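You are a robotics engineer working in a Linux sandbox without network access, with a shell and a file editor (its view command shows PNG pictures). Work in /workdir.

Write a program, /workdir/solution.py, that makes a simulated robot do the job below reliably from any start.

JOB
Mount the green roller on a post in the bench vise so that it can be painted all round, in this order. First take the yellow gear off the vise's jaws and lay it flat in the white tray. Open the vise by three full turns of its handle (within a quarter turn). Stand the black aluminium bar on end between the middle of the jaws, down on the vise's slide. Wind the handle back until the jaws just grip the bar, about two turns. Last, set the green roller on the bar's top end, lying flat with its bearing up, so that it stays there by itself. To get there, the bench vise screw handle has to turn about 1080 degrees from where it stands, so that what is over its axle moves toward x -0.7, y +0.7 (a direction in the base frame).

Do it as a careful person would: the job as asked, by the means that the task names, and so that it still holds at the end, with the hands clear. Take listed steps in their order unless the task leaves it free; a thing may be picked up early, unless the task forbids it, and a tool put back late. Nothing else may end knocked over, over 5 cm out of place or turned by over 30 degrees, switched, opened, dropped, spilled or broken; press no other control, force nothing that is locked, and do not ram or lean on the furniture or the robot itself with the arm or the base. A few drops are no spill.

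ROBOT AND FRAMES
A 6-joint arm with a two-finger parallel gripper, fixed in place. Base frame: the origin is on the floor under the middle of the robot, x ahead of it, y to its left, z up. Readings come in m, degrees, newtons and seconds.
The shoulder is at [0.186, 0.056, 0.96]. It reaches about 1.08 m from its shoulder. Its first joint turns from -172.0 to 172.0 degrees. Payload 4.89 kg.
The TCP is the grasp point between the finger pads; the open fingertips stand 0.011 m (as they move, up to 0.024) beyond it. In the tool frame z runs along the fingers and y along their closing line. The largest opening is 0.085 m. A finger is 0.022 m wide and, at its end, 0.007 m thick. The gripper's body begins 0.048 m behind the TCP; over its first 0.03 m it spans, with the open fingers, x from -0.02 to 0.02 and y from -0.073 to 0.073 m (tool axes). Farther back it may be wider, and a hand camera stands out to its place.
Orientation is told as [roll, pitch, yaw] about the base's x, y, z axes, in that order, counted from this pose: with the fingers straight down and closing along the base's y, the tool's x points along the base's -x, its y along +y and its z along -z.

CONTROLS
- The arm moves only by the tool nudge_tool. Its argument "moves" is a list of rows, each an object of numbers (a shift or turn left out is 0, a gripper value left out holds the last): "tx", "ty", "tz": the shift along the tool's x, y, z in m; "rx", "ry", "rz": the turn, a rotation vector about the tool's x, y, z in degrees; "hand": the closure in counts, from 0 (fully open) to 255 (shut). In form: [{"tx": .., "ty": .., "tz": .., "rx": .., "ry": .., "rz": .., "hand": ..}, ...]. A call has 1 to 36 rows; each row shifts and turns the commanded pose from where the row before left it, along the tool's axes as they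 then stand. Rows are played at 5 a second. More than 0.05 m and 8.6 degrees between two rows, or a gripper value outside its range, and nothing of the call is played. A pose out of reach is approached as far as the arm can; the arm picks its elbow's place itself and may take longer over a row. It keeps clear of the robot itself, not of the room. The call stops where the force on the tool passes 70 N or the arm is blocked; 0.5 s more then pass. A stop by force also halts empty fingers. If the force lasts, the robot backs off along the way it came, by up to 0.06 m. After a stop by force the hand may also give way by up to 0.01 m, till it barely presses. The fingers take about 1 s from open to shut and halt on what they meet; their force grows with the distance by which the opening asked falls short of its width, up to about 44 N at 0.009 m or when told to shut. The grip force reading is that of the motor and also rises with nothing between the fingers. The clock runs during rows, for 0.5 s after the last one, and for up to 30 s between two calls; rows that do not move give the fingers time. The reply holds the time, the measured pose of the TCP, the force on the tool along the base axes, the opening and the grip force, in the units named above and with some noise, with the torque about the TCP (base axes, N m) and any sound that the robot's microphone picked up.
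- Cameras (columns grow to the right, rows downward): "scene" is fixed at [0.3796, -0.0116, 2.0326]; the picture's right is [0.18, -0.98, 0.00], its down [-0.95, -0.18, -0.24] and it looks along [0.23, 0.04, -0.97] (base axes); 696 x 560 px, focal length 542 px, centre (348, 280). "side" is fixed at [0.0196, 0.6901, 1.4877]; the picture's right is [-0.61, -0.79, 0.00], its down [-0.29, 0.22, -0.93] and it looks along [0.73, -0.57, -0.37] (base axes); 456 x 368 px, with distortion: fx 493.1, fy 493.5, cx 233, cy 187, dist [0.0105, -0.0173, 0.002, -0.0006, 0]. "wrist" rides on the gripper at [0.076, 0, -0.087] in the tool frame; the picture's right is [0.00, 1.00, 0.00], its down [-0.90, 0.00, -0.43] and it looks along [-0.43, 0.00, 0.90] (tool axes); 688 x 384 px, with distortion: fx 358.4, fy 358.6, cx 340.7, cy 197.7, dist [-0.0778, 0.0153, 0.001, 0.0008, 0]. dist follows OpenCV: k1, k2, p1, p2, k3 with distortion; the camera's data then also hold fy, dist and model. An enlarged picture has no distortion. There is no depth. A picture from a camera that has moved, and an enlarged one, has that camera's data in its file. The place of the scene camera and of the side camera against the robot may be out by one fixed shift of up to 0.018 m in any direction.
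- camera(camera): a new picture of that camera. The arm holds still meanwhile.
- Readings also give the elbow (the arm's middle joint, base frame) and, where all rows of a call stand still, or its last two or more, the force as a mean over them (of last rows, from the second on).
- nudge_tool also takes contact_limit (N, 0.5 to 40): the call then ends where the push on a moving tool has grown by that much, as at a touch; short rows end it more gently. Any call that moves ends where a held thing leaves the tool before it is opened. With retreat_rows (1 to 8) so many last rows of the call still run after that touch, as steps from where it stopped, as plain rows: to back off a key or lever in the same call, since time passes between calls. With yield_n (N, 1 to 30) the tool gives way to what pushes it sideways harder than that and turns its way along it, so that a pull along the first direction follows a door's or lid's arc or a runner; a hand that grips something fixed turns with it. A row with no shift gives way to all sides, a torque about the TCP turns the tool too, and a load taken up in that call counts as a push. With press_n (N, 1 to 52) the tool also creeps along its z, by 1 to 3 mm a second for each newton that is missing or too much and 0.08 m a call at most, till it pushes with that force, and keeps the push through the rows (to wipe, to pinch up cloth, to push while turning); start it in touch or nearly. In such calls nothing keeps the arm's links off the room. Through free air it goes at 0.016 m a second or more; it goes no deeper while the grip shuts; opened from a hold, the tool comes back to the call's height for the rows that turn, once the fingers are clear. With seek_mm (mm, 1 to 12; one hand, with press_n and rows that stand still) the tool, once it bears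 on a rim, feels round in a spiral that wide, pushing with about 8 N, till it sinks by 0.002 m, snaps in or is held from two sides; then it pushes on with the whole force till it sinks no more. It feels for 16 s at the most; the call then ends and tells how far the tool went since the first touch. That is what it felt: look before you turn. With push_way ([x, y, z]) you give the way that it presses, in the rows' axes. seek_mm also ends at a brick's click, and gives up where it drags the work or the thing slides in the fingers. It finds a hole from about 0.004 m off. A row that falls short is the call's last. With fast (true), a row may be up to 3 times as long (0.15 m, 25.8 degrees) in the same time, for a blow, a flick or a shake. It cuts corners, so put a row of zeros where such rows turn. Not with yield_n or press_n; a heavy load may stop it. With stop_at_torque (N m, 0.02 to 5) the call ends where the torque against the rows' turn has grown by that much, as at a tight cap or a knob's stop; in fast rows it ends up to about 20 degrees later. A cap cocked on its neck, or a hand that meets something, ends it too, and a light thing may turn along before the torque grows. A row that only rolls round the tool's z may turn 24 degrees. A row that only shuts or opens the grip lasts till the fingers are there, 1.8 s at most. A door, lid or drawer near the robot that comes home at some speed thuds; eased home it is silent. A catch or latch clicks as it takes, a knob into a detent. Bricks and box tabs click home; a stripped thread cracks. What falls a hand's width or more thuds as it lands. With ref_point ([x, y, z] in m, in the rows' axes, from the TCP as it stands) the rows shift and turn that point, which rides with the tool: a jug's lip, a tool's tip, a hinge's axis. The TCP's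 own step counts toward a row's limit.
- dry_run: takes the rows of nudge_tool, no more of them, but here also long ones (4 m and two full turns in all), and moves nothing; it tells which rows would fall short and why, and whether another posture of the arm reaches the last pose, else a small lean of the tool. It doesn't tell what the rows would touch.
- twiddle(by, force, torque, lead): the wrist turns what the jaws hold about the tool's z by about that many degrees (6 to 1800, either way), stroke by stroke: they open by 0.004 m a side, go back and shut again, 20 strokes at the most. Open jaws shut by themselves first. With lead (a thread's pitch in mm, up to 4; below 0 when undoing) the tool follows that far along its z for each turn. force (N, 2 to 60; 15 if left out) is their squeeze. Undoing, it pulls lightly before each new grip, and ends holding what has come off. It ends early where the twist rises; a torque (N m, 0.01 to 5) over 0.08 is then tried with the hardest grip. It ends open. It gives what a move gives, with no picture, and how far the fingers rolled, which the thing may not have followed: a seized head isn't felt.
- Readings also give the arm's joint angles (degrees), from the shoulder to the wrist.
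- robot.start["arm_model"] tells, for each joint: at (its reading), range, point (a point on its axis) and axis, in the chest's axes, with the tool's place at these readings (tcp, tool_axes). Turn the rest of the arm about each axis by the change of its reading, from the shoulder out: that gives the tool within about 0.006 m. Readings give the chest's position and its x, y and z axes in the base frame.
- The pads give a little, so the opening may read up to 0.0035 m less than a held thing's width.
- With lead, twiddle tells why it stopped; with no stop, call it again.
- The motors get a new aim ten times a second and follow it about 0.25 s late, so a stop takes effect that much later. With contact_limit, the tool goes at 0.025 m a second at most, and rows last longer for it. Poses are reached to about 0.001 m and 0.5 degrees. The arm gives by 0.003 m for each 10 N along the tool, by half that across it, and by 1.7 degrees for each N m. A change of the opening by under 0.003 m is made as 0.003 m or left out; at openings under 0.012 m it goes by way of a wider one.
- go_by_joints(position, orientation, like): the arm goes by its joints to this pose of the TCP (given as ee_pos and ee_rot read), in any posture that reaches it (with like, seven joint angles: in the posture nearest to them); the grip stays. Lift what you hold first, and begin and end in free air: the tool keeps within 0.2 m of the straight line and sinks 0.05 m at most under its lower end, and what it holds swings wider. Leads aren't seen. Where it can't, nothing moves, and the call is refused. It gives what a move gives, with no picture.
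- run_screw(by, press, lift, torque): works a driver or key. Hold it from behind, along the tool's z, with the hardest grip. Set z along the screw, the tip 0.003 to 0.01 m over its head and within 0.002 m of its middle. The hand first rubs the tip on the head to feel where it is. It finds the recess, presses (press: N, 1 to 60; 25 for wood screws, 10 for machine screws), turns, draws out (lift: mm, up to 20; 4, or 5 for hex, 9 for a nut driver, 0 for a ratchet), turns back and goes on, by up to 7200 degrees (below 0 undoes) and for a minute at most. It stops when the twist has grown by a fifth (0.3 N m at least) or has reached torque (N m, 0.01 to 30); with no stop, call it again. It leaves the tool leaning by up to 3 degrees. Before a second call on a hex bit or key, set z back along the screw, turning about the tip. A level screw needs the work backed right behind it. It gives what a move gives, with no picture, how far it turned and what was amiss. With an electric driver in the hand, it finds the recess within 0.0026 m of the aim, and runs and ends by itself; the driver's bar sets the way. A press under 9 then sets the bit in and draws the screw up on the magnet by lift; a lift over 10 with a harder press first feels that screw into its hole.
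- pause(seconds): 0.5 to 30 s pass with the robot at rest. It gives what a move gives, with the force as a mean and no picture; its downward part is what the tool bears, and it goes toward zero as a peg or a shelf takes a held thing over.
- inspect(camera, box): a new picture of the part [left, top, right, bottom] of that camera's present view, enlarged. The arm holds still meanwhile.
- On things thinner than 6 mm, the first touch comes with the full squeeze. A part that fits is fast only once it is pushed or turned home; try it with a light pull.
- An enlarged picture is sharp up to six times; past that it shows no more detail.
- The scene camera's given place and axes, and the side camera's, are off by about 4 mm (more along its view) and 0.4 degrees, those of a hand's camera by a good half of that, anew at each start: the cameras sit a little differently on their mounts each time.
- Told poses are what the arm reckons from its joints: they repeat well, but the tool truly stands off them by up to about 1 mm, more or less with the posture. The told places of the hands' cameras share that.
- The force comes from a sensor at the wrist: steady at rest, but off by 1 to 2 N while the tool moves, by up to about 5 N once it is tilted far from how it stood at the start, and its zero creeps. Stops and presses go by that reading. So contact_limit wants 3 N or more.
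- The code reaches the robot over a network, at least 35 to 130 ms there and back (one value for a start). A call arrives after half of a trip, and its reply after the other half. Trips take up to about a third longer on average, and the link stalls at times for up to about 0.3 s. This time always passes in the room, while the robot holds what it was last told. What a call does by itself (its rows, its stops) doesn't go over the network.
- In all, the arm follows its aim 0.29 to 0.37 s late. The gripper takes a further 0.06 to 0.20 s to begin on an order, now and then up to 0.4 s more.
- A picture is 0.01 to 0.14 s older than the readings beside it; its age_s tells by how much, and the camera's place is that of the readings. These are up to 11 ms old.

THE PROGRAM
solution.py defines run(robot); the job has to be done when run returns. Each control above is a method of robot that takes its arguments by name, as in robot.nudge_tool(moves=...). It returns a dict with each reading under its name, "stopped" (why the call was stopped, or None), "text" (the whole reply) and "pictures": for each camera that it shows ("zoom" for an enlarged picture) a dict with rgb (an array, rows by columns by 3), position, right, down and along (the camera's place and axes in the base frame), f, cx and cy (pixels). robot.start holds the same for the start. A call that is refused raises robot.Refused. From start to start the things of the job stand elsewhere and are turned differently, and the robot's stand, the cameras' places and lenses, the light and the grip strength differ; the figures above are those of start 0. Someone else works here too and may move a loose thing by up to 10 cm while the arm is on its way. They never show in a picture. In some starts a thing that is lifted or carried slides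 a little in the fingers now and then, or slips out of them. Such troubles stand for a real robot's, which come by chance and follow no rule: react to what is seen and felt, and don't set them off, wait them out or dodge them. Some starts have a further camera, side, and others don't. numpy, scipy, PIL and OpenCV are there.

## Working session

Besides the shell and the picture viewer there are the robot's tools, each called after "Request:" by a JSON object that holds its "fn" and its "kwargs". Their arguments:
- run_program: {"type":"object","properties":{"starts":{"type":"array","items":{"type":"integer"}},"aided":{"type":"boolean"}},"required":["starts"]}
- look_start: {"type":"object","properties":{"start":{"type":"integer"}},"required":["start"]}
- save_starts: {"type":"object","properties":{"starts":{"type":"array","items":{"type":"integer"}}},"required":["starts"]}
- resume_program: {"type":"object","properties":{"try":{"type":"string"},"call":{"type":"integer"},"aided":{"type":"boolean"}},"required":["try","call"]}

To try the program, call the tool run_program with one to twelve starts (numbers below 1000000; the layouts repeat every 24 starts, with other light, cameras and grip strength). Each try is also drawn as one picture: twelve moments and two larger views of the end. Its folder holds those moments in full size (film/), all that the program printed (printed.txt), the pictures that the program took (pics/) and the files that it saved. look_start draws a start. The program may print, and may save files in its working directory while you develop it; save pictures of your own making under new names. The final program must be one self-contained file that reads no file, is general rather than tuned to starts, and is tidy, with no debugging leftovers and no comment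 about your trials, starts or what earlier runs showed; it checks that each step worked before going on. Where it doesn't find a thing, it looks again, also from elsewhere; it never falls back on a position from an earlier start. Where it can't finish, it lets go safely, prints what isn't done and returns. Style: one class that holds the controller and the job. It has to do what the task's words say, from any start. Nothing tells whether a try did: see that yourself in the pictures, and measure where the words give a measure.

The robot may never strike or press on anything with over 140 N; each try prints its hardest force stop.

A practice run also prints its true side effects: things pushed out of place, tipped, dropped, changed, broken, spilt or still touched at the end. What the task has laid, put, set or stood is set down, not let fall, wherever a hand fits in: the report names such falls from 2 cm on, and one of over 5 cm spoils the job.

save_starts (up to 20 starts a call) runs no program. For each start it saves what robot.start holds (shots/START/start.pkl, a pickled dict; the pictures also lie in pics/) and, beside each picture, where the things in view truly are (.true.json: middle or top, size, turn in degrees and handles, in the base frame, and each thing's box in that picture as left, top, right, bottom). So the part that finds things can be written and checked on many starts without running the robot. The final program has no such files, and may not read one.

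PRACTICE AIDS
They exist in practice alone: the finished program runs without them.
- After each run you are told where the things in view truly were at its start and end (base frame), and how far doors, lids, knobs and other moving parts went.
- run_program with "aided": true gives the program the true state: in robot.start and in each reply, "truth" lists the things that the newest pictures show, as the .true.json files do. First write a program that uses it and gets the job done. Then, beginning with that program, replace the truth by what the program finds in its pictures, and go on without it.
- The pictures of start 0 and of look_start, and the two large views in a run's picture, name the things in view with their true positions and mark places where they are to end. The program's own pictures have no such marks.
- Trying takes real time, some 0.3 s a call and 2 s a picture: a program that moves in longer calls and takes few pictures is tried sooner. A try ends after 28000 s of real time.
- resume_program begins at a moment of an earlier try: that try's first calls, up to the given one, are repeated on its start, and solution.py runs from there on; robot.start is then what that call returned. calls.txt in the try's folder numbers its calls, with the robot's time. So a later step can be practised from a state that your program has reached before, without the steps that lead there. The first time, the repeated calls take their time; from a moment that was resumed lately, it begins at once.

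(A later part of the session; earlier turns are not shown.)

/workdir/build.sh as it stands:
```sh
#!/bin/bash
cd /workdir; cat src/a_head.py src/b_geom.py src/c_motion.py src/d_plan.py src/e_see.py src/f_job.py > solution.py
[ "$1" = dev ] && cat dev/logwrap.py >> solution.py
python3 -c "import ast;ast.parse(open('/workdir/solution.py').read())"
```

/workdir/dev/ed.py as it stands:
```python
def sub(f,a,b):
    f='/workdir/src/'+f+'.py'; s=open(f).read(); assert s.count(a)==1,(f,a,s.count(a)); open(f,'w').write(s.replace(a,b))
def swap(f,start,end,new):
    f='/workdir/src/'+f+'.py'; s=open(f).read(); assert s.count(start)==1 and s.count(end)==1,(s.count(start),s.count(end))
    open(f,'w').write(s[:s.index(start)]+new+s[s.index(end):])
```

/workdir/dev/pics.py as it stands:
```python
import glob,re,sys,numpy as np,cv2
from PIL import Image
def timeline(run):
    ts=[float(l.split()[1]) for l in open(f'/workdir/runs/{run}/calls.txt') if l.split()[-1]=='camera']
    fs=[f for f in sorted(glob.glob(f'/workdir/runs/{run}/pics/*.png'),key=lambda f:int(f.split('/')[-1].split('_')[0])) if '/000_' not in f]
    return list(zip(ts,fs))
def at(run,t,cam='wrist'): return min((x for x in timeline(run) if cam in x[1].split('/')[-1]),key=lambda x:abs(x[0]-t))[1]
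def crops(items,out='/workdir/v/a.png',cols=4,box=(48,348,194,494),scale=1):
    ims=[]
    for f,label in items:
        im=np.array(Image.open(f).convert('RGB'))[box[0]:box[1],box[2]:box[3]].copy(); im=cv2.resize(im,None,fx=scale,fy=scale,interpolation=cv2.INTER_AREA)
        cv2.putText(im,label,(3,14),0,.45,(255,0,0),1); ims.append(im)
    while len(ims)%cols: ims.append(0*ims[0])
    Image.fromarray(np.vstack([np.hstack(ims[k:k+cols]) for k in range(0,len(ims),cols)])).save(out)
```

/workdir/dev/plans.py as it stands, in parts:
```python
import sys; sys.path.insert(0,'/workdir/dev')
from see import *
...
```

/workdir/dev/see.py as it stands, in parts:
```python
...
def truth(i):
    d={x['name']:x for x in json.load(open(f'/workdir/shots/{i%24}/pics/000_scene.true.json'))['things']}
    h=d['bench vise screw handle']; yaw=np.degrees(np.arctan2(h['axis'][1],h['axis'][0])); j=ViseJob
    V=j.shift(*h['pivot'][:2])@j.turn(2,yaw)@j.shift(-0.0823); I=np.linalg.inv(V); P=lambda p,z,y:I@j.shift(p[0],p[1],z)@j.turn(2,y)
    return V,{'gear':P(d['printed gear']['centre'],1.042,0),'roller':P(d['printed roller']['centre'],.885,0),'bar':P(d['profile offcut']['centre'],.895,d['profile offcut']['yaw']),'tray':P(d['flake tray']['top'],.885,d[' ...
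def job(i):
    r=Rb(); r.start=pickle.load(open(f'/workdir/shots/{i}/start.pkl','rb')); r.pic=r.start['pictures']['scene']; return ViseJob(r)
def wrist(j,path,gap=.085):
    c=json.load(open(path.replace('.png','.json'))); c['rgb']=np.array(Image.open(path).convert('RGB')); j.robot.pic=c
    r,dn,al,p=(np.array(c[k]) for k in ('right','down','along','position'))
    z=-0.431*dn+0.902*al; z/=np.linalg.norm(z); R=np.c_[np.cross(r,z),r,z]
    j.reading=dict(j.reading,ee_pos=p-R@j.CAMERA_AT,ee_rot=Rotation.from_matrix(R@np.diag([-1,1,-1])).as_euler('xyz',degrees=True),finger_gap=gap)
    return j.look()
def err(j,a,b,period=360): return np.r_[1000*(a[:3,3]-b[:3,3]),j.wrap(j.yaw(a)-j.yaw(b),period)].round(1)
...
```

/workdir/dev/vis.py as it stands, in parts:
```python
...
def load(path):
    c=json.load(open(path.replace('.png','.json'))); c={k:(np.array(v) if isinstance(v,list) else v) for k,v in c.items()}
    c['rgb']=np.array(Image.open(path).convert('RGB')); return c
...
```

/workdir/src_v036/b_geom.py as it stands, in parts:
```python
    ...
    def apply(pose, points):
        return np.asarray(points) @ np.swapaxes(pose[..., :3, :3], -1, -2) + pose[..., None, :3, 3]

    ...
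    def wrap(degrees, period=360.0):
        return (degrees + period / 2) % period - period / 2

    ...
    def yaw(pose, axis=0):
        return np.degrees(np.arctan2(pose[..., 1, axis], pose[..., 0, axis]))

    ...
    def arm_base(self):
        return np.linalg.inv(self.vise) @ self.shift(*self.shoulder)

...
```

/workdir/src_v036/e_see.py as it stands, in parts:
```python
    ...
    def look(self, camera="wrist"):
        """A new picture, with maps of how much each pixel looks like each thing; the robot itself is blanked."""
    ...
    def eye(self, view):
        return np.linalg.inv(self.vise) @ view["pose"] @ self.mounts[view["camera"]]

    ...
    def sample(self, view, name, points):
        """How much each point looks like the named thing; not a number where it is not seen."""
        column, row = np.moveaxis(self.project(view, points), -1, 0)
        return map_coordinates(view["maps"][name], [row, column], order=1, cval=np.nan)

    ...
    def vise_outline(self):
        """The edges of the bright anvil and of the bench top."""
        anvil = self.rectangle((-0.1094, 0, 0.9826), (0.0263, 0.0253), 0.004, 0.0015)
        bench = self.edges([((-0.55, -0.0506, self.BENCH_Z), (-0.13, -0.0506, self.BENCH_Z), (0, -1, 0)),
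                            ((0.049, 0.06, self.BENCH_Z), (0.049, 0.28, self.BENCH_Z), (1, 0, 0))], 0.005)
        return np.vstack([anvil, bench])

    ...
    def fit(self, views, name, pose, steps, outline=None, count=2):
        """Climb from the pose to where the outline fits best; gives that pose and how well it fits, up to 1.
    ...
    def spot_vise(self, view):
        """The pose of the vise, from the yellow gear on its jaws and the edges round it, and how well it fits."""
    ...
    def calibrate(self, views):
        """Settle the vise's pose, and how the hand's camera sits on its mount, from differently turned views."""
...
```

```bash
cd /workdir && cat > dev/calq.py <<'EOF'
import sys,re; sys.path.insert(0,'/workdir/dev')
from see import *
from pics import timeline
for run in sorted(sum((glob.glob(f'runs/{n}_start*') for n in sys.argv[1:]),[])):
    i=int(run.split('start')[1]); j=job(i%24); T=truth(i)[0]
    tl=[f for t,f in timeline(run.split('/')[1])]
    sc=[f for f in tl if 'scene' in f][0]
    c=json.load(open(sc.replace('.png','.json'))); c['rgb']=np.array(Image.open(sc).convert('RGB')); j.robot.pic=c
    V,q=j.spot_vise(j.look('scene')); j.vise=V; out=[f'{run} far {q:.2f} err {err(j,V,T)} near']
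    vs=[]
    for f in [f for f in tl if 'wrist' in f][:3]:
        v=wrist(j,f); pose,q=j.fit([v],'vise',np.eye(4),(0.005,0.005,0,0,0,0.4),j.vise_outline(),5)
        seen=np.isfinite(j.sample(v,'vise',j.apply(pose,j.vise_outline()[:,:3]))).mean()
        out.append(f'{q:.2f}({seen:.2f})'); j.vise=j.vise@pose; vs.append(v)
    q=j.calibrate(vs); out.append(f'cal {q:.2f} {err(j,j.vise,T)}')
    print(*out)
EOF
python3 dev/calq.py 031 036
```

```text
runs/031_start113 far 0.83 err [-10.7   3.1   0.    0.8] near 0.86(0.76) 0.78(0.89) 0.72(0.76) cal 0.48 [ 0.8  4.1  0.  -1. ]
runs/031_start123 far 0.79 err [-10.4   1.7   0.   -0.2] near 0.72(0.71) 0.80(0.88) 0.73(0.85) cal 0.46 [-0.   0.7  0.  -0.3]
runs/031_start126 far 0.80 err [-14.7 -15.6   0.   -0.5] near 0.68(0.79) 0.81(0.90) 0.81(0.82) cal 0.58 [-0.2  0.8  0.  -0.6]
runs/031_start127 far 0.72 err [-13.9  -0.1   0.    0. ] near 0.76(0.71) 0.77(0.92) 0.64(0.84) cal 0.48 [-0.7  1.   0.  -0.3]
runs/031_start128 far 0.78 err [12.2 -8.4  0.  -0.5] near 0.68(0.71) 0.79(0.88) 0.71(0.84) cal 0.44 [-0.4 -0.8  0.  -0.2]
runs/031_start129 far 0.85 err [ 5.4 -6.9  0.   0.3] near 0.68(0.80) 0.87(0.90) 0.80(0.83) cal 0.60 [-1.2  0.7  0.  -0.7]
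runs/036_start130 far 0.81 err [-11.3  -4.7   0.   -0.3] near 0.75(0.77) 0.87(0.85) 0.70(0.85) cal 0.59 [-0.5  0.4  0.  -0.1]
runs/036_start131 far 0.71 err [ 15.8 -13.8   0.    0.6] near 0.76(0.80) 0.86(0.85) 0.78(0.82) cal 0.52 [-1.1  0.4  0.  -0.2]
runs/036_start132 far 0.77 err [ -6.  -13.2   0.   -0.5] near 0.70(0.76) 0.79(0.92) 0.71(0.79) cal 0.45 [-0.6  0.4  0.  -0.5]
runs/036_start133 far 0.76 err [  7.3 -23.4   0.   -0.6] near 0.72(0.77) 0.71(0.90) 0.70(0.74) cal 0.43 [-1.1 -0.1  0.  -0.4]
runs/036_start134 far 0.78 err [13.6 -4.4  0.   2.6] near 0.71(0.71) 0.84(0.98) 0.71(0.76) cal 0.44 [-0.4  0.1  0.  -0.3]
runs/036_start135 far 0.74 err [ 2.4 -9.   0.   0. ] near 0.69(0.77) 0.81(0.92) 0.72(0.74) cal 0.47 [-0.1 -1.3  0.  -0.1]
runs/036_start136 far 0.82 err [-15.3   5.1   0.   -0.6] near 0.74(0.77) 0.84(0.92) 0.74(0.74) cal 0.53 [ 0.7  1.3  0.  -0.5]
runs/036_start137 far 0.70 err [-1.1 -4.9  0.  -0.2] near 0.66(0.76) 0.74(0.90) 0.68(0.76) cal 0.46 [ 0.1  3.   0.  -0.7]
runs/036_start138 far 0.00 err [-373.3  495.     0.  -180. ] near 0.00(0.00) 0.00(0.00) 0.00(0.00) cal 0.00 [-373.3  495.     0.  -180. ]
runs/036_start140 far 0.72 err [ -3.5 -14.8   0.   -0.5] near 0.73(0.69) 0.72(0.90) 0.71(0.70) cal 0.46 [-1.7  0.1  0.  -0.3]
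```

```bash
cd /workdir && python3 - <<'EOF'
import sys; sys.path.insert(0,'dev')
from ed import sub, swap
sub('f_job','''        if len(views) < 2:
            raise RuntimeError("the vise cannot be made out from near by")
        self.calibrate(views)
''','''        if len(views) < 2 or self.calibrate(views) < 0.2:
            raise RuntimeError("the vise cannot be made out from near by")
''')
sub('e_see','''"""Settle the vise's pose, and how the hand's camera sits on its mount, from differently turned views."""''','''"""Settle the vise's pose and the hand camera's seat from differently turned views; how well they fit."""''')
EOF
./build.sh dev; head -5 runs/036_start138/log.txt; python3 - <<'EOF'
import sys; sys.path.insert(0,'/workdir/dev')
from see import *
for i in range(24):
    j=job(i); V,th=truth(i); j.vise=V
    s=j.arm_base[:3,3]
    print(i,'shoulder',s.round(3),'yaw',round(j.yaw(j.arm_base)),*[f"{n} {th[n][:2,3].round(3)} {j.wrap(j.yaw(th[n]),180):.0f} d{np.linalg.norm(th[n][:2,3]-s[:2]):.2f}" for n in ('tray','bar','roller')])
EOF
```

```text
 #1 [0] spot_vise -> (P[ 383.1 -502.6    0. ] y180 t0.0, 0.7396)  (0.4s)
 #1 [0] search tray -> (P[-607.8    8.5  885. ] y-0 t0.0, 0.9073)  (1.6s)
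 #1 [0] search gear -> (P[   3.4    5.  1042. ] y0 t0.0, 0.9607)  (0.1s)
 #1 [0] search roller -> (P[-488.8    3.9  885. ] y0 t0.0, 0.9474)  (0.1s)
 #1 [0] search bar -> (P[-247.   -11.5  895. ] y43 t0.0, 0.5788)  (1.0s)
0 shoulder [ 0.331 -0.453  0.96 ] yaw 135 tray [-0.606  0.01 ] 0 d1.05 bar [-0.367 -0.01 ] -27 d0.83 roller [-0.487  0.005] -45 d0.94
1 shoulder [ 0.263 -0.595  0.96 ] yaw -180 tray [-0.607  0.01 ] 0 d1.06 bar [-0.264  0.018] -42 d0.81 roller [-0.487  0.005] 0 d0.96
2 shoulder [ 0.023 -0.585  0.96 ] yaw 90 tray [-0.691  0.003] -32 d0.93 bar [-0.302  0.003] -13 d0.67 roller [-0.487  0.005] -90 d0.78
3 shoulder [ 0.323 -0.485  0.96 ] yaw 90 tray [-0.621 -0.003] -9 d1.06 bar [-0.288  0.011] 16 d0.79 roller [-0.487  0.005] -90 d0.95
4 shoulder [-0.169 -0.753  0.96 ] yaw 135 tray [-0.698  0.004] 17 d0.92 bar [-0.276  0.008] -81 d0.77 roller [-0.487  0.005] -45 d0.82
5 shoulder [ 0.313 -0.495  0.96 ] yaw -180 tray [-0.607  0.01 ] 0 d1.05 bar [-0.397  0.02 ] -70 d0.88 roller [-0.487  0.005] 0 d0.94
6 shoulder [ 0.081 -0.602  0.96 ] yaw 135 tray [-0.65   0.003] -16 d0.95 bar [-0.384 -0.022] 15 d0.74 roller [-0.487  0.005] -45 d0.83
7 shoulder [ 0.273 -0.535  0.96 ] yaw 90 tray [-0.601  0.005] -13 d1.03 bar [-0.355 -0.033] -20 d0.80 roller [-0.487  0.005] -90 d0.93
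8 shoulder [ 0.323 -0.485  0.96 ] yaw 90 tray [-0.607  0.01 ] 0 d1.05 bar [-0.248  0.052] 4 d0.78 roller [-0.487  0.005] -90 d0.95
9 shoulder [ 0.031 -0.653  0.96 ] yaw 135 tray [-0.63   0.016] -1 d0.94 bar [-0.359  0.051] -10 d0.80 roller [-0.487  0.005] -45 d0.84
10 shoulder [ 0.166 -0.703  0.96 ] yaw 45 tray [-0.607  0.009] 0 d1.05 bar [-0.379  0.047] 14 d0.93 roller [-0.487  0.005] 45 d0.96
11 shoulder [ 0.081 -0.703  0.96 ] yaw 135 tray [-0.609 -0.001] -88 d0.98 bar [-0.29   0.011] -59 d0.80 roller [-0.487  0.005] -45 d0.91
12 shoulder [ 0.213 -0.495  0.96 ] yaw -180 tray [-0.607  0.01 ] 0 d0.96 bar [-0.249  0.029] -34 d0.70 roller [-0.487  0.005] 0 d0.86
13 shoulder [ 0.331 -0.452  0.96 ] yaw 135 tray [-0.606  0.01 ] 0 d1.05 bar [-0.3   -0.013] 40 d0.77 roller [-0.487  0.005] -45 d0.94
14 shoulder [ 0.281 -0.503  0.96 ] yaw 135 tray [-0.606  0.01 ] 0 d1.02 bar [-0.322  0.041] -31 d0.81 roller [-0.487  0.005] -45 d0.92
15 shoulder [ 0.273 -0.535  0.96 ] yaw 90 tray [-0.607  0.01 ] 0 d1.04 bar [-0.251 -0.015] 37 d0.74 roller [-0.487  0.005] -90 d0.93
16 shoulder [ 0.263 -0.545  0.96 ] yaw -180 tray [-0.675 -0.009] -6 d1.08 bar [-0.257  0.026] 47 d0.77 roller [-0.487  0.005] 0 d0.93
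17 shoulder [ 0.163 -0.745  0.96 ] yaw -180 tray [-0.607  0.01 ] 0 d1.08 bar [-0.238 -0.025] -6 d0.82 roller [-0.487  0.005] 0 d0.99
18 shoulder [ 0.313 -0.495  0.96 ] yaw -180 tray [-0.607  0.01 ] 0 d1.05 bar [-0.247 -0.011] 43 d0.74 roller [-0.487  0.005] 0 d0.94
19 shoulder [ 0.213 -0.795  0.96 ] yaw -180 tray [-0.691  0.001] 25 d1.20 bar [-0.362 -0.019] 41 d0.97 roller [-0.487  0.005] 0 d1.06
20 shoulder [ 0.363 -0.445  0.96 ] yaw -180 tray [-0.625 -0.007] -7 d1.08 bar [-0.337 -0.02 ] 42 d0.82 roller [-0.487  0.005] 0 d0.96
21 shoulder [ 0.263 -0.545  0.96 ] yaw -180 tray [-0.597  0.002] 77 d1.02 bar [-0.246 -0.023] -32 d0.73 roller [-0.487  0.005] 0 d0.93
22 shoulder [ 0.363 -0.445  0.96 ] yaw -180 tray [-0.607  0.01 ] 0 d1.07 bar [-0.344  0.031] 16 d0.85 roller [-0.487  0.005] 0 d0.96
23 shoulder [ 0.313 -0.495  0.96 ] yaw -180 tray [-0.607  0.01 ] 0 d1.05 bar [-0.272  0.038] 8 d0.79 roller [-0.487  0.005] 0 d0.94
```

Request:
{"fn": "run_program", "kwargs": {"starts": [135,141,142,143,144,145,146,147]}}

```text
start 135: the program ran to its end; ended at 242 s after 100 calls; force stops 0; side effects: none; picture: runs/037_start135/film.png
truly, at the start (base frame, m): printed gear middle [0.6, 0.27, 1.051], turned -90.0 degrees; flake tray top [0.605, 0.88, 0.889], turned 0.0 degrees; bench vise screw handle middle [0.595, 0.186, 0.927], turned to 360.0 degrees (shut -1080.0, open 5400.0); profile offcut middle [0.58, 0.524, 0.895], turned -53.0 degrees; bench vise jaws top [0.595, 0.267, 0.977], turned -90.0 degrees; printed roller middle [0.6, 0.76, 0.893], turned -90.0 degrees
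truly, at the end (base frame, m): printed gear middle [0.605, 0.878, 0.898], turned -151.0 degrees; flake tray top [0.605, 0.88, 0.889], turned 0.0 degrees; bench vise screw handle middle [0.574, 0.183, 0.932], turned to 691.7 degrees (shut -1080.0, open 5400.0); profile offcut middle [0.595, 0.263, 1.025], turned 179.0 degrees; bench vise jaws top [0.595, 0.267, 0.977], turned -90.0 degrees; printed roller middle [0.596, 0.263, 1.093], turned -135.0 degrees; second printed roller bearing middle [0.596, 0.263, 1.104], slid to 0.0 (shut 0.0, open 0.006); bench vise jaw middle [0.595, 0.29, 0.965], slid to 0.0077 (shut -0.012, open 0.06); green-trim printer print button middle [0.867, 0.421, 1.296], slid to -0.0 (shut 0.0, open 0.003); green-trim printer home button middle [0.867, 0.448, 1.296], slid to -0.0 (shut 0.0, open 0.003); green-trim printer unload button middle [0.867, 0.475, 1.296], slid to -0.0 (shut 0.0, open 0.003); green-trim printer load button middle [0.867, 0.502, 1.296], slid to -0.0 (shut 0.0, open 0.003); green-trim printer heat button middle [0.867, 0.529, 1.296], slid to -0.0 (shut 0.0, open 0.003); green-trim printer print head middle [0.834, 0.545, 1.103], slid to 0.0 (shut -0.08, open 0.14); test cube middle [0.775, 0.515, 0.973], turned -80.0 degrees; green-trim printer gantry middle [0.856, 0.565, 1.1], slid to -0.0 (shut -0.09, open 0.095)
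truly, parts that move: bench vise screw handle turns from -1080 (shut) to 5400 (open) degrees: 360 at the start, 360 to 1439.2 on the way, 691.7 at the end; bench vise jaw slides from -12 (shut) to 60 (open) mm: 4 at the start, 4 to 16 on the way, 7.7 at the end; green-trim printer print button slides from 0 (shut) to 3 (open) mm: -0 at the start, -0 to -0 on the way, -0 at the end; green-trim printer home button slides from 0 (shut) to 3 (open) mm: -0 at the start, -0 to -0 on the way, -0 at the end; green-trim printer unload button slides from 0 (shut) to 3 (open) mm: -0 at the start, -0 to -0 on the way, -0 at the end; green-trim printer print head slides from -80 (shut) to 140 (open) mm: 0 at the start, 0 to 0 on the way, 0 at the end; green-trim printer load button slides from 0 (shut) to 3 (open) mm: -0 at the start, -0 to -0 on the way, -0 at the end; green-trim printer heat button slides from 0 (shut) to 3 (open) mm: -0 at the start, -0 to -0 on the way, -0 at the end
The roller is mounted on the bar.

start 141: the program ran to its end; ended at 280 s after 119 calls; force stops 0; side effects: none; picture: runs/037_start141/film.png
truly, at the start (base frame, m): printed gear middle [0.32, -0.55, 1.051], turned 180.0 degrees; flake tray top [0.92, -0.547, 0.889], turned -13.0 degrees; bench vise screw handle middle [0.236, -0.545, 0.927], turned to 360.0 degrees (shut -1080.0, open 5400.0); profile offcut middle [0.569, -0.522, 0.895], turned 148.0 degrees; bench vise jaws top [0.317, -0.545, 0.977], turned 180.0 degrees; printed roller middle [0.81, -0.55, 0.893], turned 180.0 degrees; bench vise jaw middle [0.344, -0.545, 0.965], slid to 0.004 (shut -0.012, open 0.06)
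truly, at the end (base frame, m): printed gear middle [0.917, -0.547, 0.898], turned 148.0 degrees; flake tray top [0.92, -0.547, 0.889], turned -13.0 degrees; bench vise screw handle middle [0.233, -0.524, 0.932], turned to 691.2 degrees (shut -1080.0, open 5400.0); profile offcut middle [0.313, -0.544, 1.025], turned -90.0 degrees; bench vise jaws top [0.317, -0.545, 0.977], turned 180.0 degrees; printed roller middle [0.314, -0.543, 1.093], turned 148.0 degrees; second printed roller bearing middle [0.314, -0.543, 1.104], slid to 0.0 (shut 0.0, open 0.006); green-trim printer print button middle [0.471, -0.817, 1.296], slid to -0.0 (shut 0.0, open 0.003); bench vise jaw middle [0.34, -0.545, 0.965], slid to 0.0077 (shut -0.012, open 0.06); green-trim printer home button middle [0.498, -0.817, 1.296], slid to -0.0 (shut 0.0, open 0.003); green-trim printer unload button middle [0.525, -0.817, 1.296], slid to -0.0 (shut 0.0, open 0.003); green-trim printer load button middle [0.552, -0.817, 1.296], slid to -0.0 (shut 0.0, open 0.003); green-trim printer heat button middle [0.579, -0.817, 1.296], slid to -0.0 (shut 0.0, open 0.003); green-trim printer print head middle [0.595, -0.784, 1.103], slid to 0.0 (shut -0.08, open 0.14); green-trim printer feed tube middle [0.693, -0.743, 1.244]; green-trim printer gantry middle [0.615, -0.806, 1.1], slid to -0.0 (shut -0.09, open 0.095)
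truly, parts that move: bench vise screw handle turns from -1080 (shut) to 5400 (open) degrees: 360 at the start, 360 to 1439.7 on the way, 691.2 at the end; bench vise jaw slides from -12 (shut) to 60 (open) mm: 4 at the start, 4 to 16 on the way, 7.7 at the end; green-trim printer print button slides from 0 (shut) to 3 (open) mm: -0 at the start, -0 to -0 on the way, -0 at the end; green-trim printer home button slides from 0 (shut) to 3 (open) mm: -0 at the start, -0 to -0 on the way, -0 at the end; green-trim printer unload button slides from 0 (shut) to 3 (open) mm: -0 at the start, -0 to -0 on the way, -0 at the end; green-trim printer print head slides from -80 (shut) to 140 (open) mm: 0 at the start, 0 to 0 on the way, 0 at the end; green-trim printer load button slides from 0 (shut) to 3 (open) mm: -0 at the start, -0 to -0 on the way, -0 at the end; green-trim printer heat button slides from 0 (shut) to 3 (open) mm: -0 at the start, -0 to -0 on the way, -0 at the end
The roller is mounted on the bar.

start 142: the program ran to its end; ended at 309 s after 144 calls; force stops 0; side effects: none; picture: runs/037_start142/film.png
truly, at the start (base frame, m): printed gear middle [0.42, -0.45, 1.051], turned 180.0 degrees; flake tray top [1.03, -0.455, 0.889], turned -90.0 degrees; bench vise screw handle middle [0.336, -0.445, 0.927], turned to 360.0 degrees (shut -1080.0, open 5400.0); profile offcut middle [0.767, -0.476, 0.895], turned 16.0 degrees; bench vise jaws top [0.417, -0.445, 0.977], turned 180.0 degrees; printed roller middle [0.91, -0.45, 0.893], turned 180.0 degrees; bench vise jaw middle [0.444, -0.445, 0.965], slid to 0.004 (shut -0.012, open 0.06)
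truly, at the end (base frame, m): printed gear middle [1.014, -0.445, 0.898], turned 97.0 degrees; flake tray top [1.03, -0.455, 0.889], turned -90.0 degrees; bench vise screw handle middle [0.333, -0.425, 0.932], turned to 691.8 degrees (shut -1080.0, open 5400.0); profile offcut middle [0.413, -0.445, 1.025], turned -90.0 degrees; bench vise jaws top [0.417, -0.445, 0.977], turned 180.0 degrees; printed roller middle [0.412, -0.445, 1.093], turned 115.0 degrees; second printed roller bearing middle [0.412, -0.445, 1.104], slid to 0.0 (shut 0.0, open 0.006); bench vise jaw middle [0.44, -0.445, 0.965], slid to 0.0077 (shut -0.012, open 0.06); green-trim printer print button middle [0.571, -0.717, 1.296], slid to -0.0 (shut 0.0, open 0.003); green-trim printer home button middle [0.598, -0.717, 1.296], slid to -0.0 (shut 0.0, open 0.003); green-trim printer unload button middle [0.625, -0.717, 1.296], slid to -0.0 (shut 0.0, open 0.003); green-trim printer load button middle [0.652, -0.717, 1.296], slid to -0.0 (shut 0.0, open 0.003); green-trim printer heat button middle [0.679, -0.717, 1.296], slid to -0.0 (shut 0.0, open 0.003); green-trim printer print head middle [0.695, -0.684, 1.103], slid to 0.0 (shut -0.08, open 0.14); green-trim printer feed tube middle [0.793, -0.643, 1.244]; test cube middle [0.665, -0.625, 0.973], turned -170.0 degrees
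truly, parts that move: bench vise screw handle turns from -1080 (shut) to 5400 (open) degrees: 360 at the start, 360 to 1439.8 on the way, 691.8 at the end; bench vise jaw slides from -12 (shut) to 60 (open) mm: 4 at the start, 4 to 16 on the way, 7.7 at the end; green-trim printer print button slides from 0 (shut) to 3 (open) mm: -0 at the start, -0 to -0 on the way, -0 at the end; green-trim printer home button slides from 0 (shut) to 3 (open) mm: -0 at the start, -0 to -0 on the way, -0 at the end; green-trim printer unload button slides from 0 (shut) to 3 (open) mm: -0 at the start, -0 to -0 on the way, -0 at the end; green-trim printer print head slides from -80 (shut) to 140 (open) mm: 0 at the start, 0 to 0 on the way, 0 at the end; green-trim printer load button slides from 0 (shut) to 3 (open) mm: -0 at the start, -0 to -0 on the way, -0 at the end; green-trim printer heat button slides from 0 (shut) to 3 (open) mm: -0 at the start, -0 to -0 on the way, -0 at the end
The roller is mounted on the bar.

start 143: the program ran to its end; ended at 250 s after 99 calls; force stops 0; side effects: none; picture: runs/037_start143/film.png
truly, at the start (base frame, m): printed gear middle [0.37, -0.5, 1.051], turned 180.0 degrees; flake tray top [0.98, -0.505, 0.889], turned -90.0 degrees; bench vise screw handle middle [0.286, -0.495, 0.927], turned to 360.0 degrees (shut -1080.0, open 5400.0); profile offcut middle [0.645, -0.533, 0.895], turned 8.0 degrees; bench vise jaws top [0.367, -0.495, 0.977], turned 180.0 degrees; printed roller middle [0.86, -0.5, 0.893], turned 180.0 degrees; bench vise jaw middle [0.394, -0.495, 0.965], slid to 0.004 (shut -0.012, open 0.06)
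truly, at the end (base frame, m): printed gear middle [0.982, -0.507, 0.898], turned -135.0 degrees; flake tray top [0.98, -0.505, 0.889], turned -90.0 degrees; bench vise screw handle middle [0.283, -0.474, 0.932], turned to 690.5 degrees (shut -1080.0, open 5400.0); profile offcut middle [0.363, -0.495, 1.025], turned 90.0 degrees; bench vise jaws top [0.367, -0.495, 0.977], turned 180.0 degrees; printed roller middle [0.364, -0.494, 1.093], turned 150.0 degrees; second printed roller bearing middle [0.364, -0.494, 1.104], slid to 0.0 (shut 0.0, open 0.006); bench vise jaw middle [0.39, -0.495, 0.965], slid to 0.0077 (shut -0.012, open 0.06); green-trim printer print button middle [0.521, -0.767, 1.296], slid to -0.0 (shut 0.0, open 0.003); green-trim printer home button middle [0.548, -0.767, 1.296], slid to -0.0 (shut 0.0, open 0.003); green-trim printer unload button middle [0.575, -0.767, 1.296], slid to -0.0 (shut 0.0, open 0.003); green-trim printer load button middle [0.602, -0.767, 1.296], slid to -0.0 (shut 0.0, open 0.003); green-trim printer heat button middle [0.629, -0.767, 1.296], slid to -0.0 (shut 0.0, open 0.003); green-trim printer print head middle [0.645, -0.734, 1.103], slid to 0.0 (shut -0.08, open 0.14); test cube middle [0.615, -0.675, 0.973], turned -170.0 degrees
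truly, parts that move: bench vise screw handle turns from -1080 (shut) to 5400 (open) degrees: 360 at the start, 360 to 1441.3 on the way, 690.5 at the end; bench vise jaw slides from -12 (shut) to 60 (open) mm: 4 at the start, 4 to 16 on the way, 7.7 at the end; green-trim printer print button slides from 0 (shut) to 3 (open) mm: -0 at the start, -0 to -0 on the way, -0 at the end; green-trim printer home button slides from 0 (shut) to 3 (open) mm: -0 at the start, -0 to -0 on the way, -0 at the end; green-trim printer unload button slides from 0 (shut) to 3 (open) mm: -0 at the start, -0 to -0 on the way, -0 at the end; green-trim printer print head slides from -80 (shut) to 140 (open) mm: 0 at the start, 0 to 0 on the way, 0 at the end; green-trim printer load button slides from 0 (shut) to 3 (open) mm: -0 at the start, -0 to -0 on the way, -0 at the end; green-trim printer heat button slides from 0 (shut) to 3 (open) mm: -0 at the start, -0 to -0 on the way, -0 at the end
The roller is mounted on the bar.

start 144: the program ran to its end; ended at 254 s after 103 calls; force stops 0; side effects: none; picture: runs/037_start144/film.png
truly, at the start (base frame, m): printed gear middle [0.615, -0.092, 1.051], turned -135.0 degrees; flake tray top [1.05, 0.336, 0.889], turned -45.0 degrees; bench vise screw handle middle [0.553, -0.147, 0.927], turned to 360.0 degrees (shut -1080.0, open 5400.0); profile offcut middle [0.867, 0.181, 0.895], turned -162.0 degrees; bench vise jaws top [0.61, -0.09, 0.977], turned -135.0 degrees; printed roller middle [0.962, 0.255, 0.893], turned -135.0 degrees
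truly, at the end (base frame, m): printed gear middle [1.034, 0.332, 0.898], turned -142.0 degrees; flake tray top [1.05, 0.336, 0.889], turned -45.0 degrees; bench vise screw handle middle [0.536, -0.136, 0.932], turned to 692.1 degrees (shut -1080.0, open 5400.0); profile offcut middle [0.605, -0.091, 1.025], turned -46.0 degrees; bench vise jaws top [0.61, -0.09, 0.977], turned -135.0 degrees; printed roller middle [0.605, -0.091, 1.093], turned -173.0 degrees; second printed roller bearing middle [0.605, -0.091, 1.104], slid to 0.0 (shut 0.0, open 0.006); bench vise jaw middle [0.626, -0.074, 0.965], slid to 0.0077 (shut -0.012, open 0.06); green-trim printer print button middle [0.911, -0.174, 1.296], slid to -0.0 (shut 0.0, open 0.003); green-trim printer home button middle [0.93, -0.154, 1.296], slid to -0.0 (shut 0.0, open 0.003); green-trim printer unload button middle [0.949, -0.135, 1.296], slid to -0.0 (shut 0.0, open 0.003); green-trim printer load button middle [0.968, -0.116, 1.296], slid to -0.0 (shut 0.0, open 0.003); green-trim printer heat button middle [0.987, -0.097, 1.296], slid to -0.0 (shut 0.0, open 0.003); green-trim printer print head middle [0.975, -0.063, 1.103], slid to 0.0 (shut -0.08, open 0.14); test cube middle [0.912, -0.042, 0.973], turned -125.0 degrees; green-trim printer gantry middle [1.005, -0.063, 1.1], slid to -0.0 (shut -0.09, open 0.095)
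truly, parts that move: bench vise screw handle turns from -1080 (shut) to 5400 (open) degrees: 360 at the start, 360 to 1439.9 on the way, 692.1 at the end; bench vise jaw slides from -12 (shut) to 60 (open) mm: 4 at the start, 4 to 16 on the way, 7.7 at the end; green-trim printer print button slides from 0 (shut) to 3 (open) mm: -0 at the start, -0 to -0 on the way, -0 at the end; green-trim printer home button slides from 0 (shut) to 3 (open) mm: -0 at the start, -0 to -0 on the way, -0 at the end; green-trim printer unload button slides from 0 (shut) to 3 (open) mm: -0 at the start, -0 to -0 on the way, -0 at the end; green-trim printer print head slides from -80 (shut) to 140 (open) mm: 0 at the start, 0 to 0 on the way, 0 at the end; green-trim printer load button slides from 0 (shut) to 3 (open) mm: -0 at the start, -0 to -0 on the way, -0 at the end; green-trim printer heat button slides from 0 (shut) to 3 (open) mm: -0 at the start, -0 to -0 on the way, -0 at the end
The roller is mounted on the bar.

start 145: the program ran to its end; ended at 287 s after 115 calls; force stops 0; side effects: none; picture: runs/037_start145/film.png
truly, at the start (base frame, m): printed gear middle [0.32, -0.6, 1.051], turned -180.0 degrees; flake tray top [0.93, -0.605, 0.889], turned -90.0 degrees; bench vise screw handle middle [0.237, -0.595, 0.927], turned to 360.0 degrees (shut -1080.0, open 5400.0); profile offcut middle [0.587, -0.613, 0.895], turned 138.0 degrees; bench vise jaws top [0.317, -0.595, 0.977], turned -180.0 degrees; printed roller middle [0.81, -0.6, 0.893], turned -180.0 degrees; bench vise jaw middle [0.344, -0.595, 0.965], slid to 0.004 (shut -0.012, open 0.06)
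truly, at the end (base frame, m): printed gear middle [0.932, -0.614, 0.898], turned -147.0 degrees; flake tray top [0.93, -0.605, 0.889], turned -90.0 degrees; bench vise screw handle middle [0.233, -0.574, 0.932], turned to 691.1 degrees (shut -1080.0, open 5400.0); profile offcut middle [0.313, -0.594, 1.025], turned 90.0 degrees; bench vise jaws top [0.317, -0.595, 0.977], turned -180.0 degrees; printed roller middle [0.313, -0.593, 1.093], turned 135.0 degrees; second printed roller bearing middle [0.313, -0.593, 1.104], slid to 0.0 (shut 0.0, open 0.006); bench vise jaw middle [0.341, -0.595, 0.965], slid to 0.0077 (shut -0.012, open 0.06); green-trim printer print button middle [0.471, -0.867, 1.296], slid to -0.0 (shut 0.0, open 0.003); green-trim printer home button middle [0.498, -0.867, 1.296], slid to -0.0 (shut 0.0, open 0.003); green-trim printer unload button middle [0.525, -0.867, 1.296], slid to -0.0 (shut 0.0, open 0.003); green-trim printer load button middle [0.552, -0.867, 1.296], slid to -0.0 (shut 0.0, open 0.003); green-trim printer heat button middle [0.579, -0.867, 1.296], slid to -0.0 (shut 0.0, open 0.003); green-trim printer print head middle [0.595, -0.834, 1.103], slid to 0.0 (shut -0.08, open 0.14); test cube middle [0.565, -0.775, 0.973], turned -170.0 degrees
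truly, parts that move: bench vise screw handle turns from -1080 (shut) to 5400 (open) degrees: 360 at the start, 360 to 1440 on the way, 691.1 at the end; bench vise jaw slides from -12 (shut) to 60 (open) mm: 4 at the start, 4 to 16 on the way, 7.7 at the end; green-trim printer print button slides from 0 (shut) to 3 (open) mm: -0 at the start, -0 to -0 on the way, -0 at the end; green-trim printer home button slides from 0 (shut) to 3 (open) mm: -0 at the start, -0 to -0 on the way, -0 at the end; green-trim printer unload button slides from 0 (shut) to 3 (open) mm: -0 at the start, -0 to -0 on the way, -0 at the end; green-trim printer print head slides from -80 (shut) to 140 (open) mm: 0 at the start, 0 to 0 on the way, 0 at the end; green-trim printer load button slides from 0 (shut) to 3 (open) mm: -0 at the start, -0 to -0 on the way, -0 at the end; green-trim printer heat button slides from 0 (shut) to 3 (open) mm: -0 at the start, -0 to -0 on the way, -0 at the end
The roller is mounted on the bar.

start 146: the program ran to its end; ended at 246 s after 101 calls; force stops 0; side effects: none; picture: runs/037_start146/film.png
truly, at the start (base frame, m): printed gear middle [0.65, 0.02, 1.051], turned -90.0 degrees; flake tray top [0.648, 0.714, 0.889], turned 148.0 degrees; bench vise screw handle middle [0.645, -0.064, 0.927], turned to 360.0 degrees (shut -1080.0, open 5400.0); profile offcut middle [0.648, 0.325, 0.895], turned 77.0 degrees; printed roller middle [0.65, 0.51, 0.893], turned -90.0 degrees; bench vise jaw middle [0.645, 0.044, 0.965], slid to 0.004 (shut -0.012, open 0.06)
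truly, at the end (base frame, m): printed gear middle [0.65, 0.713, 0.898], turned -39.0 degrees; flake tray top [0.648, 0.714, 0.889], turned 148.0 degrees; bench vise screw handle middle [0.624, -0.067, 0.932], turned to 691.3 degrees (shut -1080.0, open 5400.0); profile offcut middle [0.644, 0.013, 1.025], turned 0.0 degrees; printed roller middle [0.645, 0.014, 1.093], turned -135.0 degrees; second printed roller bearing middle [0.645, 0.014, 1.104], slid to 0.0 (shut 0.0, open 0.006); bench vise jaw middle [0.645, 0.04, 0.965], slid to 0.0077 (shut -0.012, open 0.06); green-trim printer print button middle [0.917, 0.171, 1.296], slid to -0.0 (shut 0.0, open 0.003); green-trim printer home button middle [0.917, 0.198, 1.296], slid to -0.0 (shut 0.0, open 0.003); green-trim printer unload button middle [0.917, 0.225, 1.296], slid to -0.0 (shut 0.0, open 0.003); green-trim printer load button middle [0.917, 0.252, 1.296], slid to -0.0 (shut 0.0, open 0.003); green-trim printer heat button middle [0.917, 0.279, 1.296], slid to -0.0 (shut 0.0, open 0.003); green-trim printer print head middle [0.884, 0.295, 1.103], slid to 0.0 (shut -0.08, open 0.14); test cube middle [0.825, 0.265, 0.973], turned -80.0 degrees; green-trim printer feed tube middle [0.843, 0.393, 1.244]; green-trim printer gantry middle [0.906, 0.315, 1.1], slid to -0.0 (shut -0.09, open 0.095)
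truly, parts that move: bench vise screw handle turns from -1080 (shut) to 5400 (open) degrees: 360 at the start, 360 to 1438.8 on the way, 691.3 at the end; bench vise jaw slides from -12 (shut) to 60 (open) mm: 4 at the start, 4 to 16 on the way, 7.7 at the end; green-trim printer print button slides from 0 (shut) to 3 (open) mm: -0 at the start, -0 to -0 on the way, -0 at the end; green-trim printer home button slides from 0 (shut) to 3 (open) mm: -0 at the start, -0 to -0 on the way, -0 at the end; green-trim printer unload button slides from 0 (shut) to 3 (open) mm: -0 at the start, -0 to -0 on the way, -0 at the end; green-trim printer print head slides from -80 (shut) to 140 (open) mm: 0 at the start, 0 to 0 on the way, 0 at the end; green-trim printer load button slides from 0 (shut) to 3 (open) mm: -0 at the start, -0 to -0 on the way, -0 at the end; green-trim printer heat button slides from 0 (shut) to 3 (open) mm: -0 at the start, -0 to -0 on the way, -0 at the end
The roller is mounted on the bar.

start 147: the program ran to its end; ended at 255 s after 100 calls; force stops 0; side effects: none; picture: runs/037_start147/film.png
truly, at the start (base frame, m): printed gear middle [0.55, 0.32, 1.051], turned -90.0 degrees; flake tray top [0.542, 0.944, 0.889], turned -9.0 degrees; bench vise screw handle middle [0.545, 0.236, 0.927], turned to 360.0 degrees (shut -1080.0, open 5400.0); profile offcut middle [0.556, 0.611, 0.895], turned -74.0 degrees; bench vise jaws top [0.545, 0.317, 0.977], turned -90.0 degrees; printed roller middle [0.55, 0.81, 0.893], turned -90.0 degrees
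truly, at the end (base frame, m): printed gear middle [0.542, 0.946, 0.898], turned 3.0 degrees; flake tray top [0.542, 0.944, 0.889], turned -9.0 degrees; bench vise screw handle middle [0.524, 0.233, 0.932], turned to 690.4 degrees (shut -1080.0, open 5400.0); profile offcut middle [0.544, 0.313, 1.025], turned -180.0 degrees; printed roller middle [0.544, 0.315, 1.093], turned 165.0 degrees; second printed roller bearing middle [0.544, 0.315, 1.104], slid to 0.0 (shut 0.0, open 0.006); green-trim printer print button middle [0.817, 0.471, 1.296], slid to -0.0 (shut 0.0, open 0.003); bench vise jaw middle [0.545, 0.34, 0.965], slid to 0.0077 (shut -0.012, open 0.06); green-trim printer home button middle [0.817, 0.498, 1.296], slid to -0.0 (shut 0.0, open 0.003); green-trim printer unload button middle [0.817, 0.525, 1.296], slid to -0.0 (shut 0.0, open 0.003); green-trim printer load button middle [0.817, 0.552, 1.296], slid to -0.0 (shut 0.0, open 0.003); green-trim printer heat button middle [0.817, 0.579, 1.296], slid to -0.0 (shut 0.0, open 0.003); green-trim printer print head middle [0.784, 0.595, 1.103], slid to 0.0 (shut -0.08, open 0.14); green-trim printer feed tube middle [0.743, 0.693, 1.244]; green-trim printer gantry middle [0.806, 0.615, 1.1], slid to -0.0 (shut -0.09, open 0.095); test cube middle [0.725, 0.565, 0.973], turned -80.0 degrees
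truly, parts that move: bench vise screw handle turns from -1080 (shut) to 5400 (open) degrees: 360 at the start, 360 to 1438.5 on the way, 690.4 at the end; bench vise jaw slides from -12 (shut) to 60 (open) mm: 4 at the start, 4 to 16 on the way, 7.7 at the end; green-trim printer print button slides from 0 (shut) to 3 (open) mm: -0 at the start, -0 to -0 on the way, -0 at the end; green-trim printer home button slides from 0 (shut) to 3 (open) mm: -0 at the start, -0 to -0 on the way, -0 at the end; green-trim printer unload button slides from 0 (shut) to 3 (open) mm: -0 at the start, -0 to -0 on the way, -0 at the end; green-trim printer print head slides from -80 (shut) to 140 (open) mm: 0 at the start, 0 to 0 on the way, 0 at the end; green-trim printer load button slides from 0 (shut) to 3 (open) mm: -0 at the start, -0 to -0 on the way, -0 at the end; green-trim printer heat button slides from 0 (shut) to 3 (open) mm: -0 at the start, -0 to -0 on the way, -0 at the end
The roller is mounted on the bar.
```

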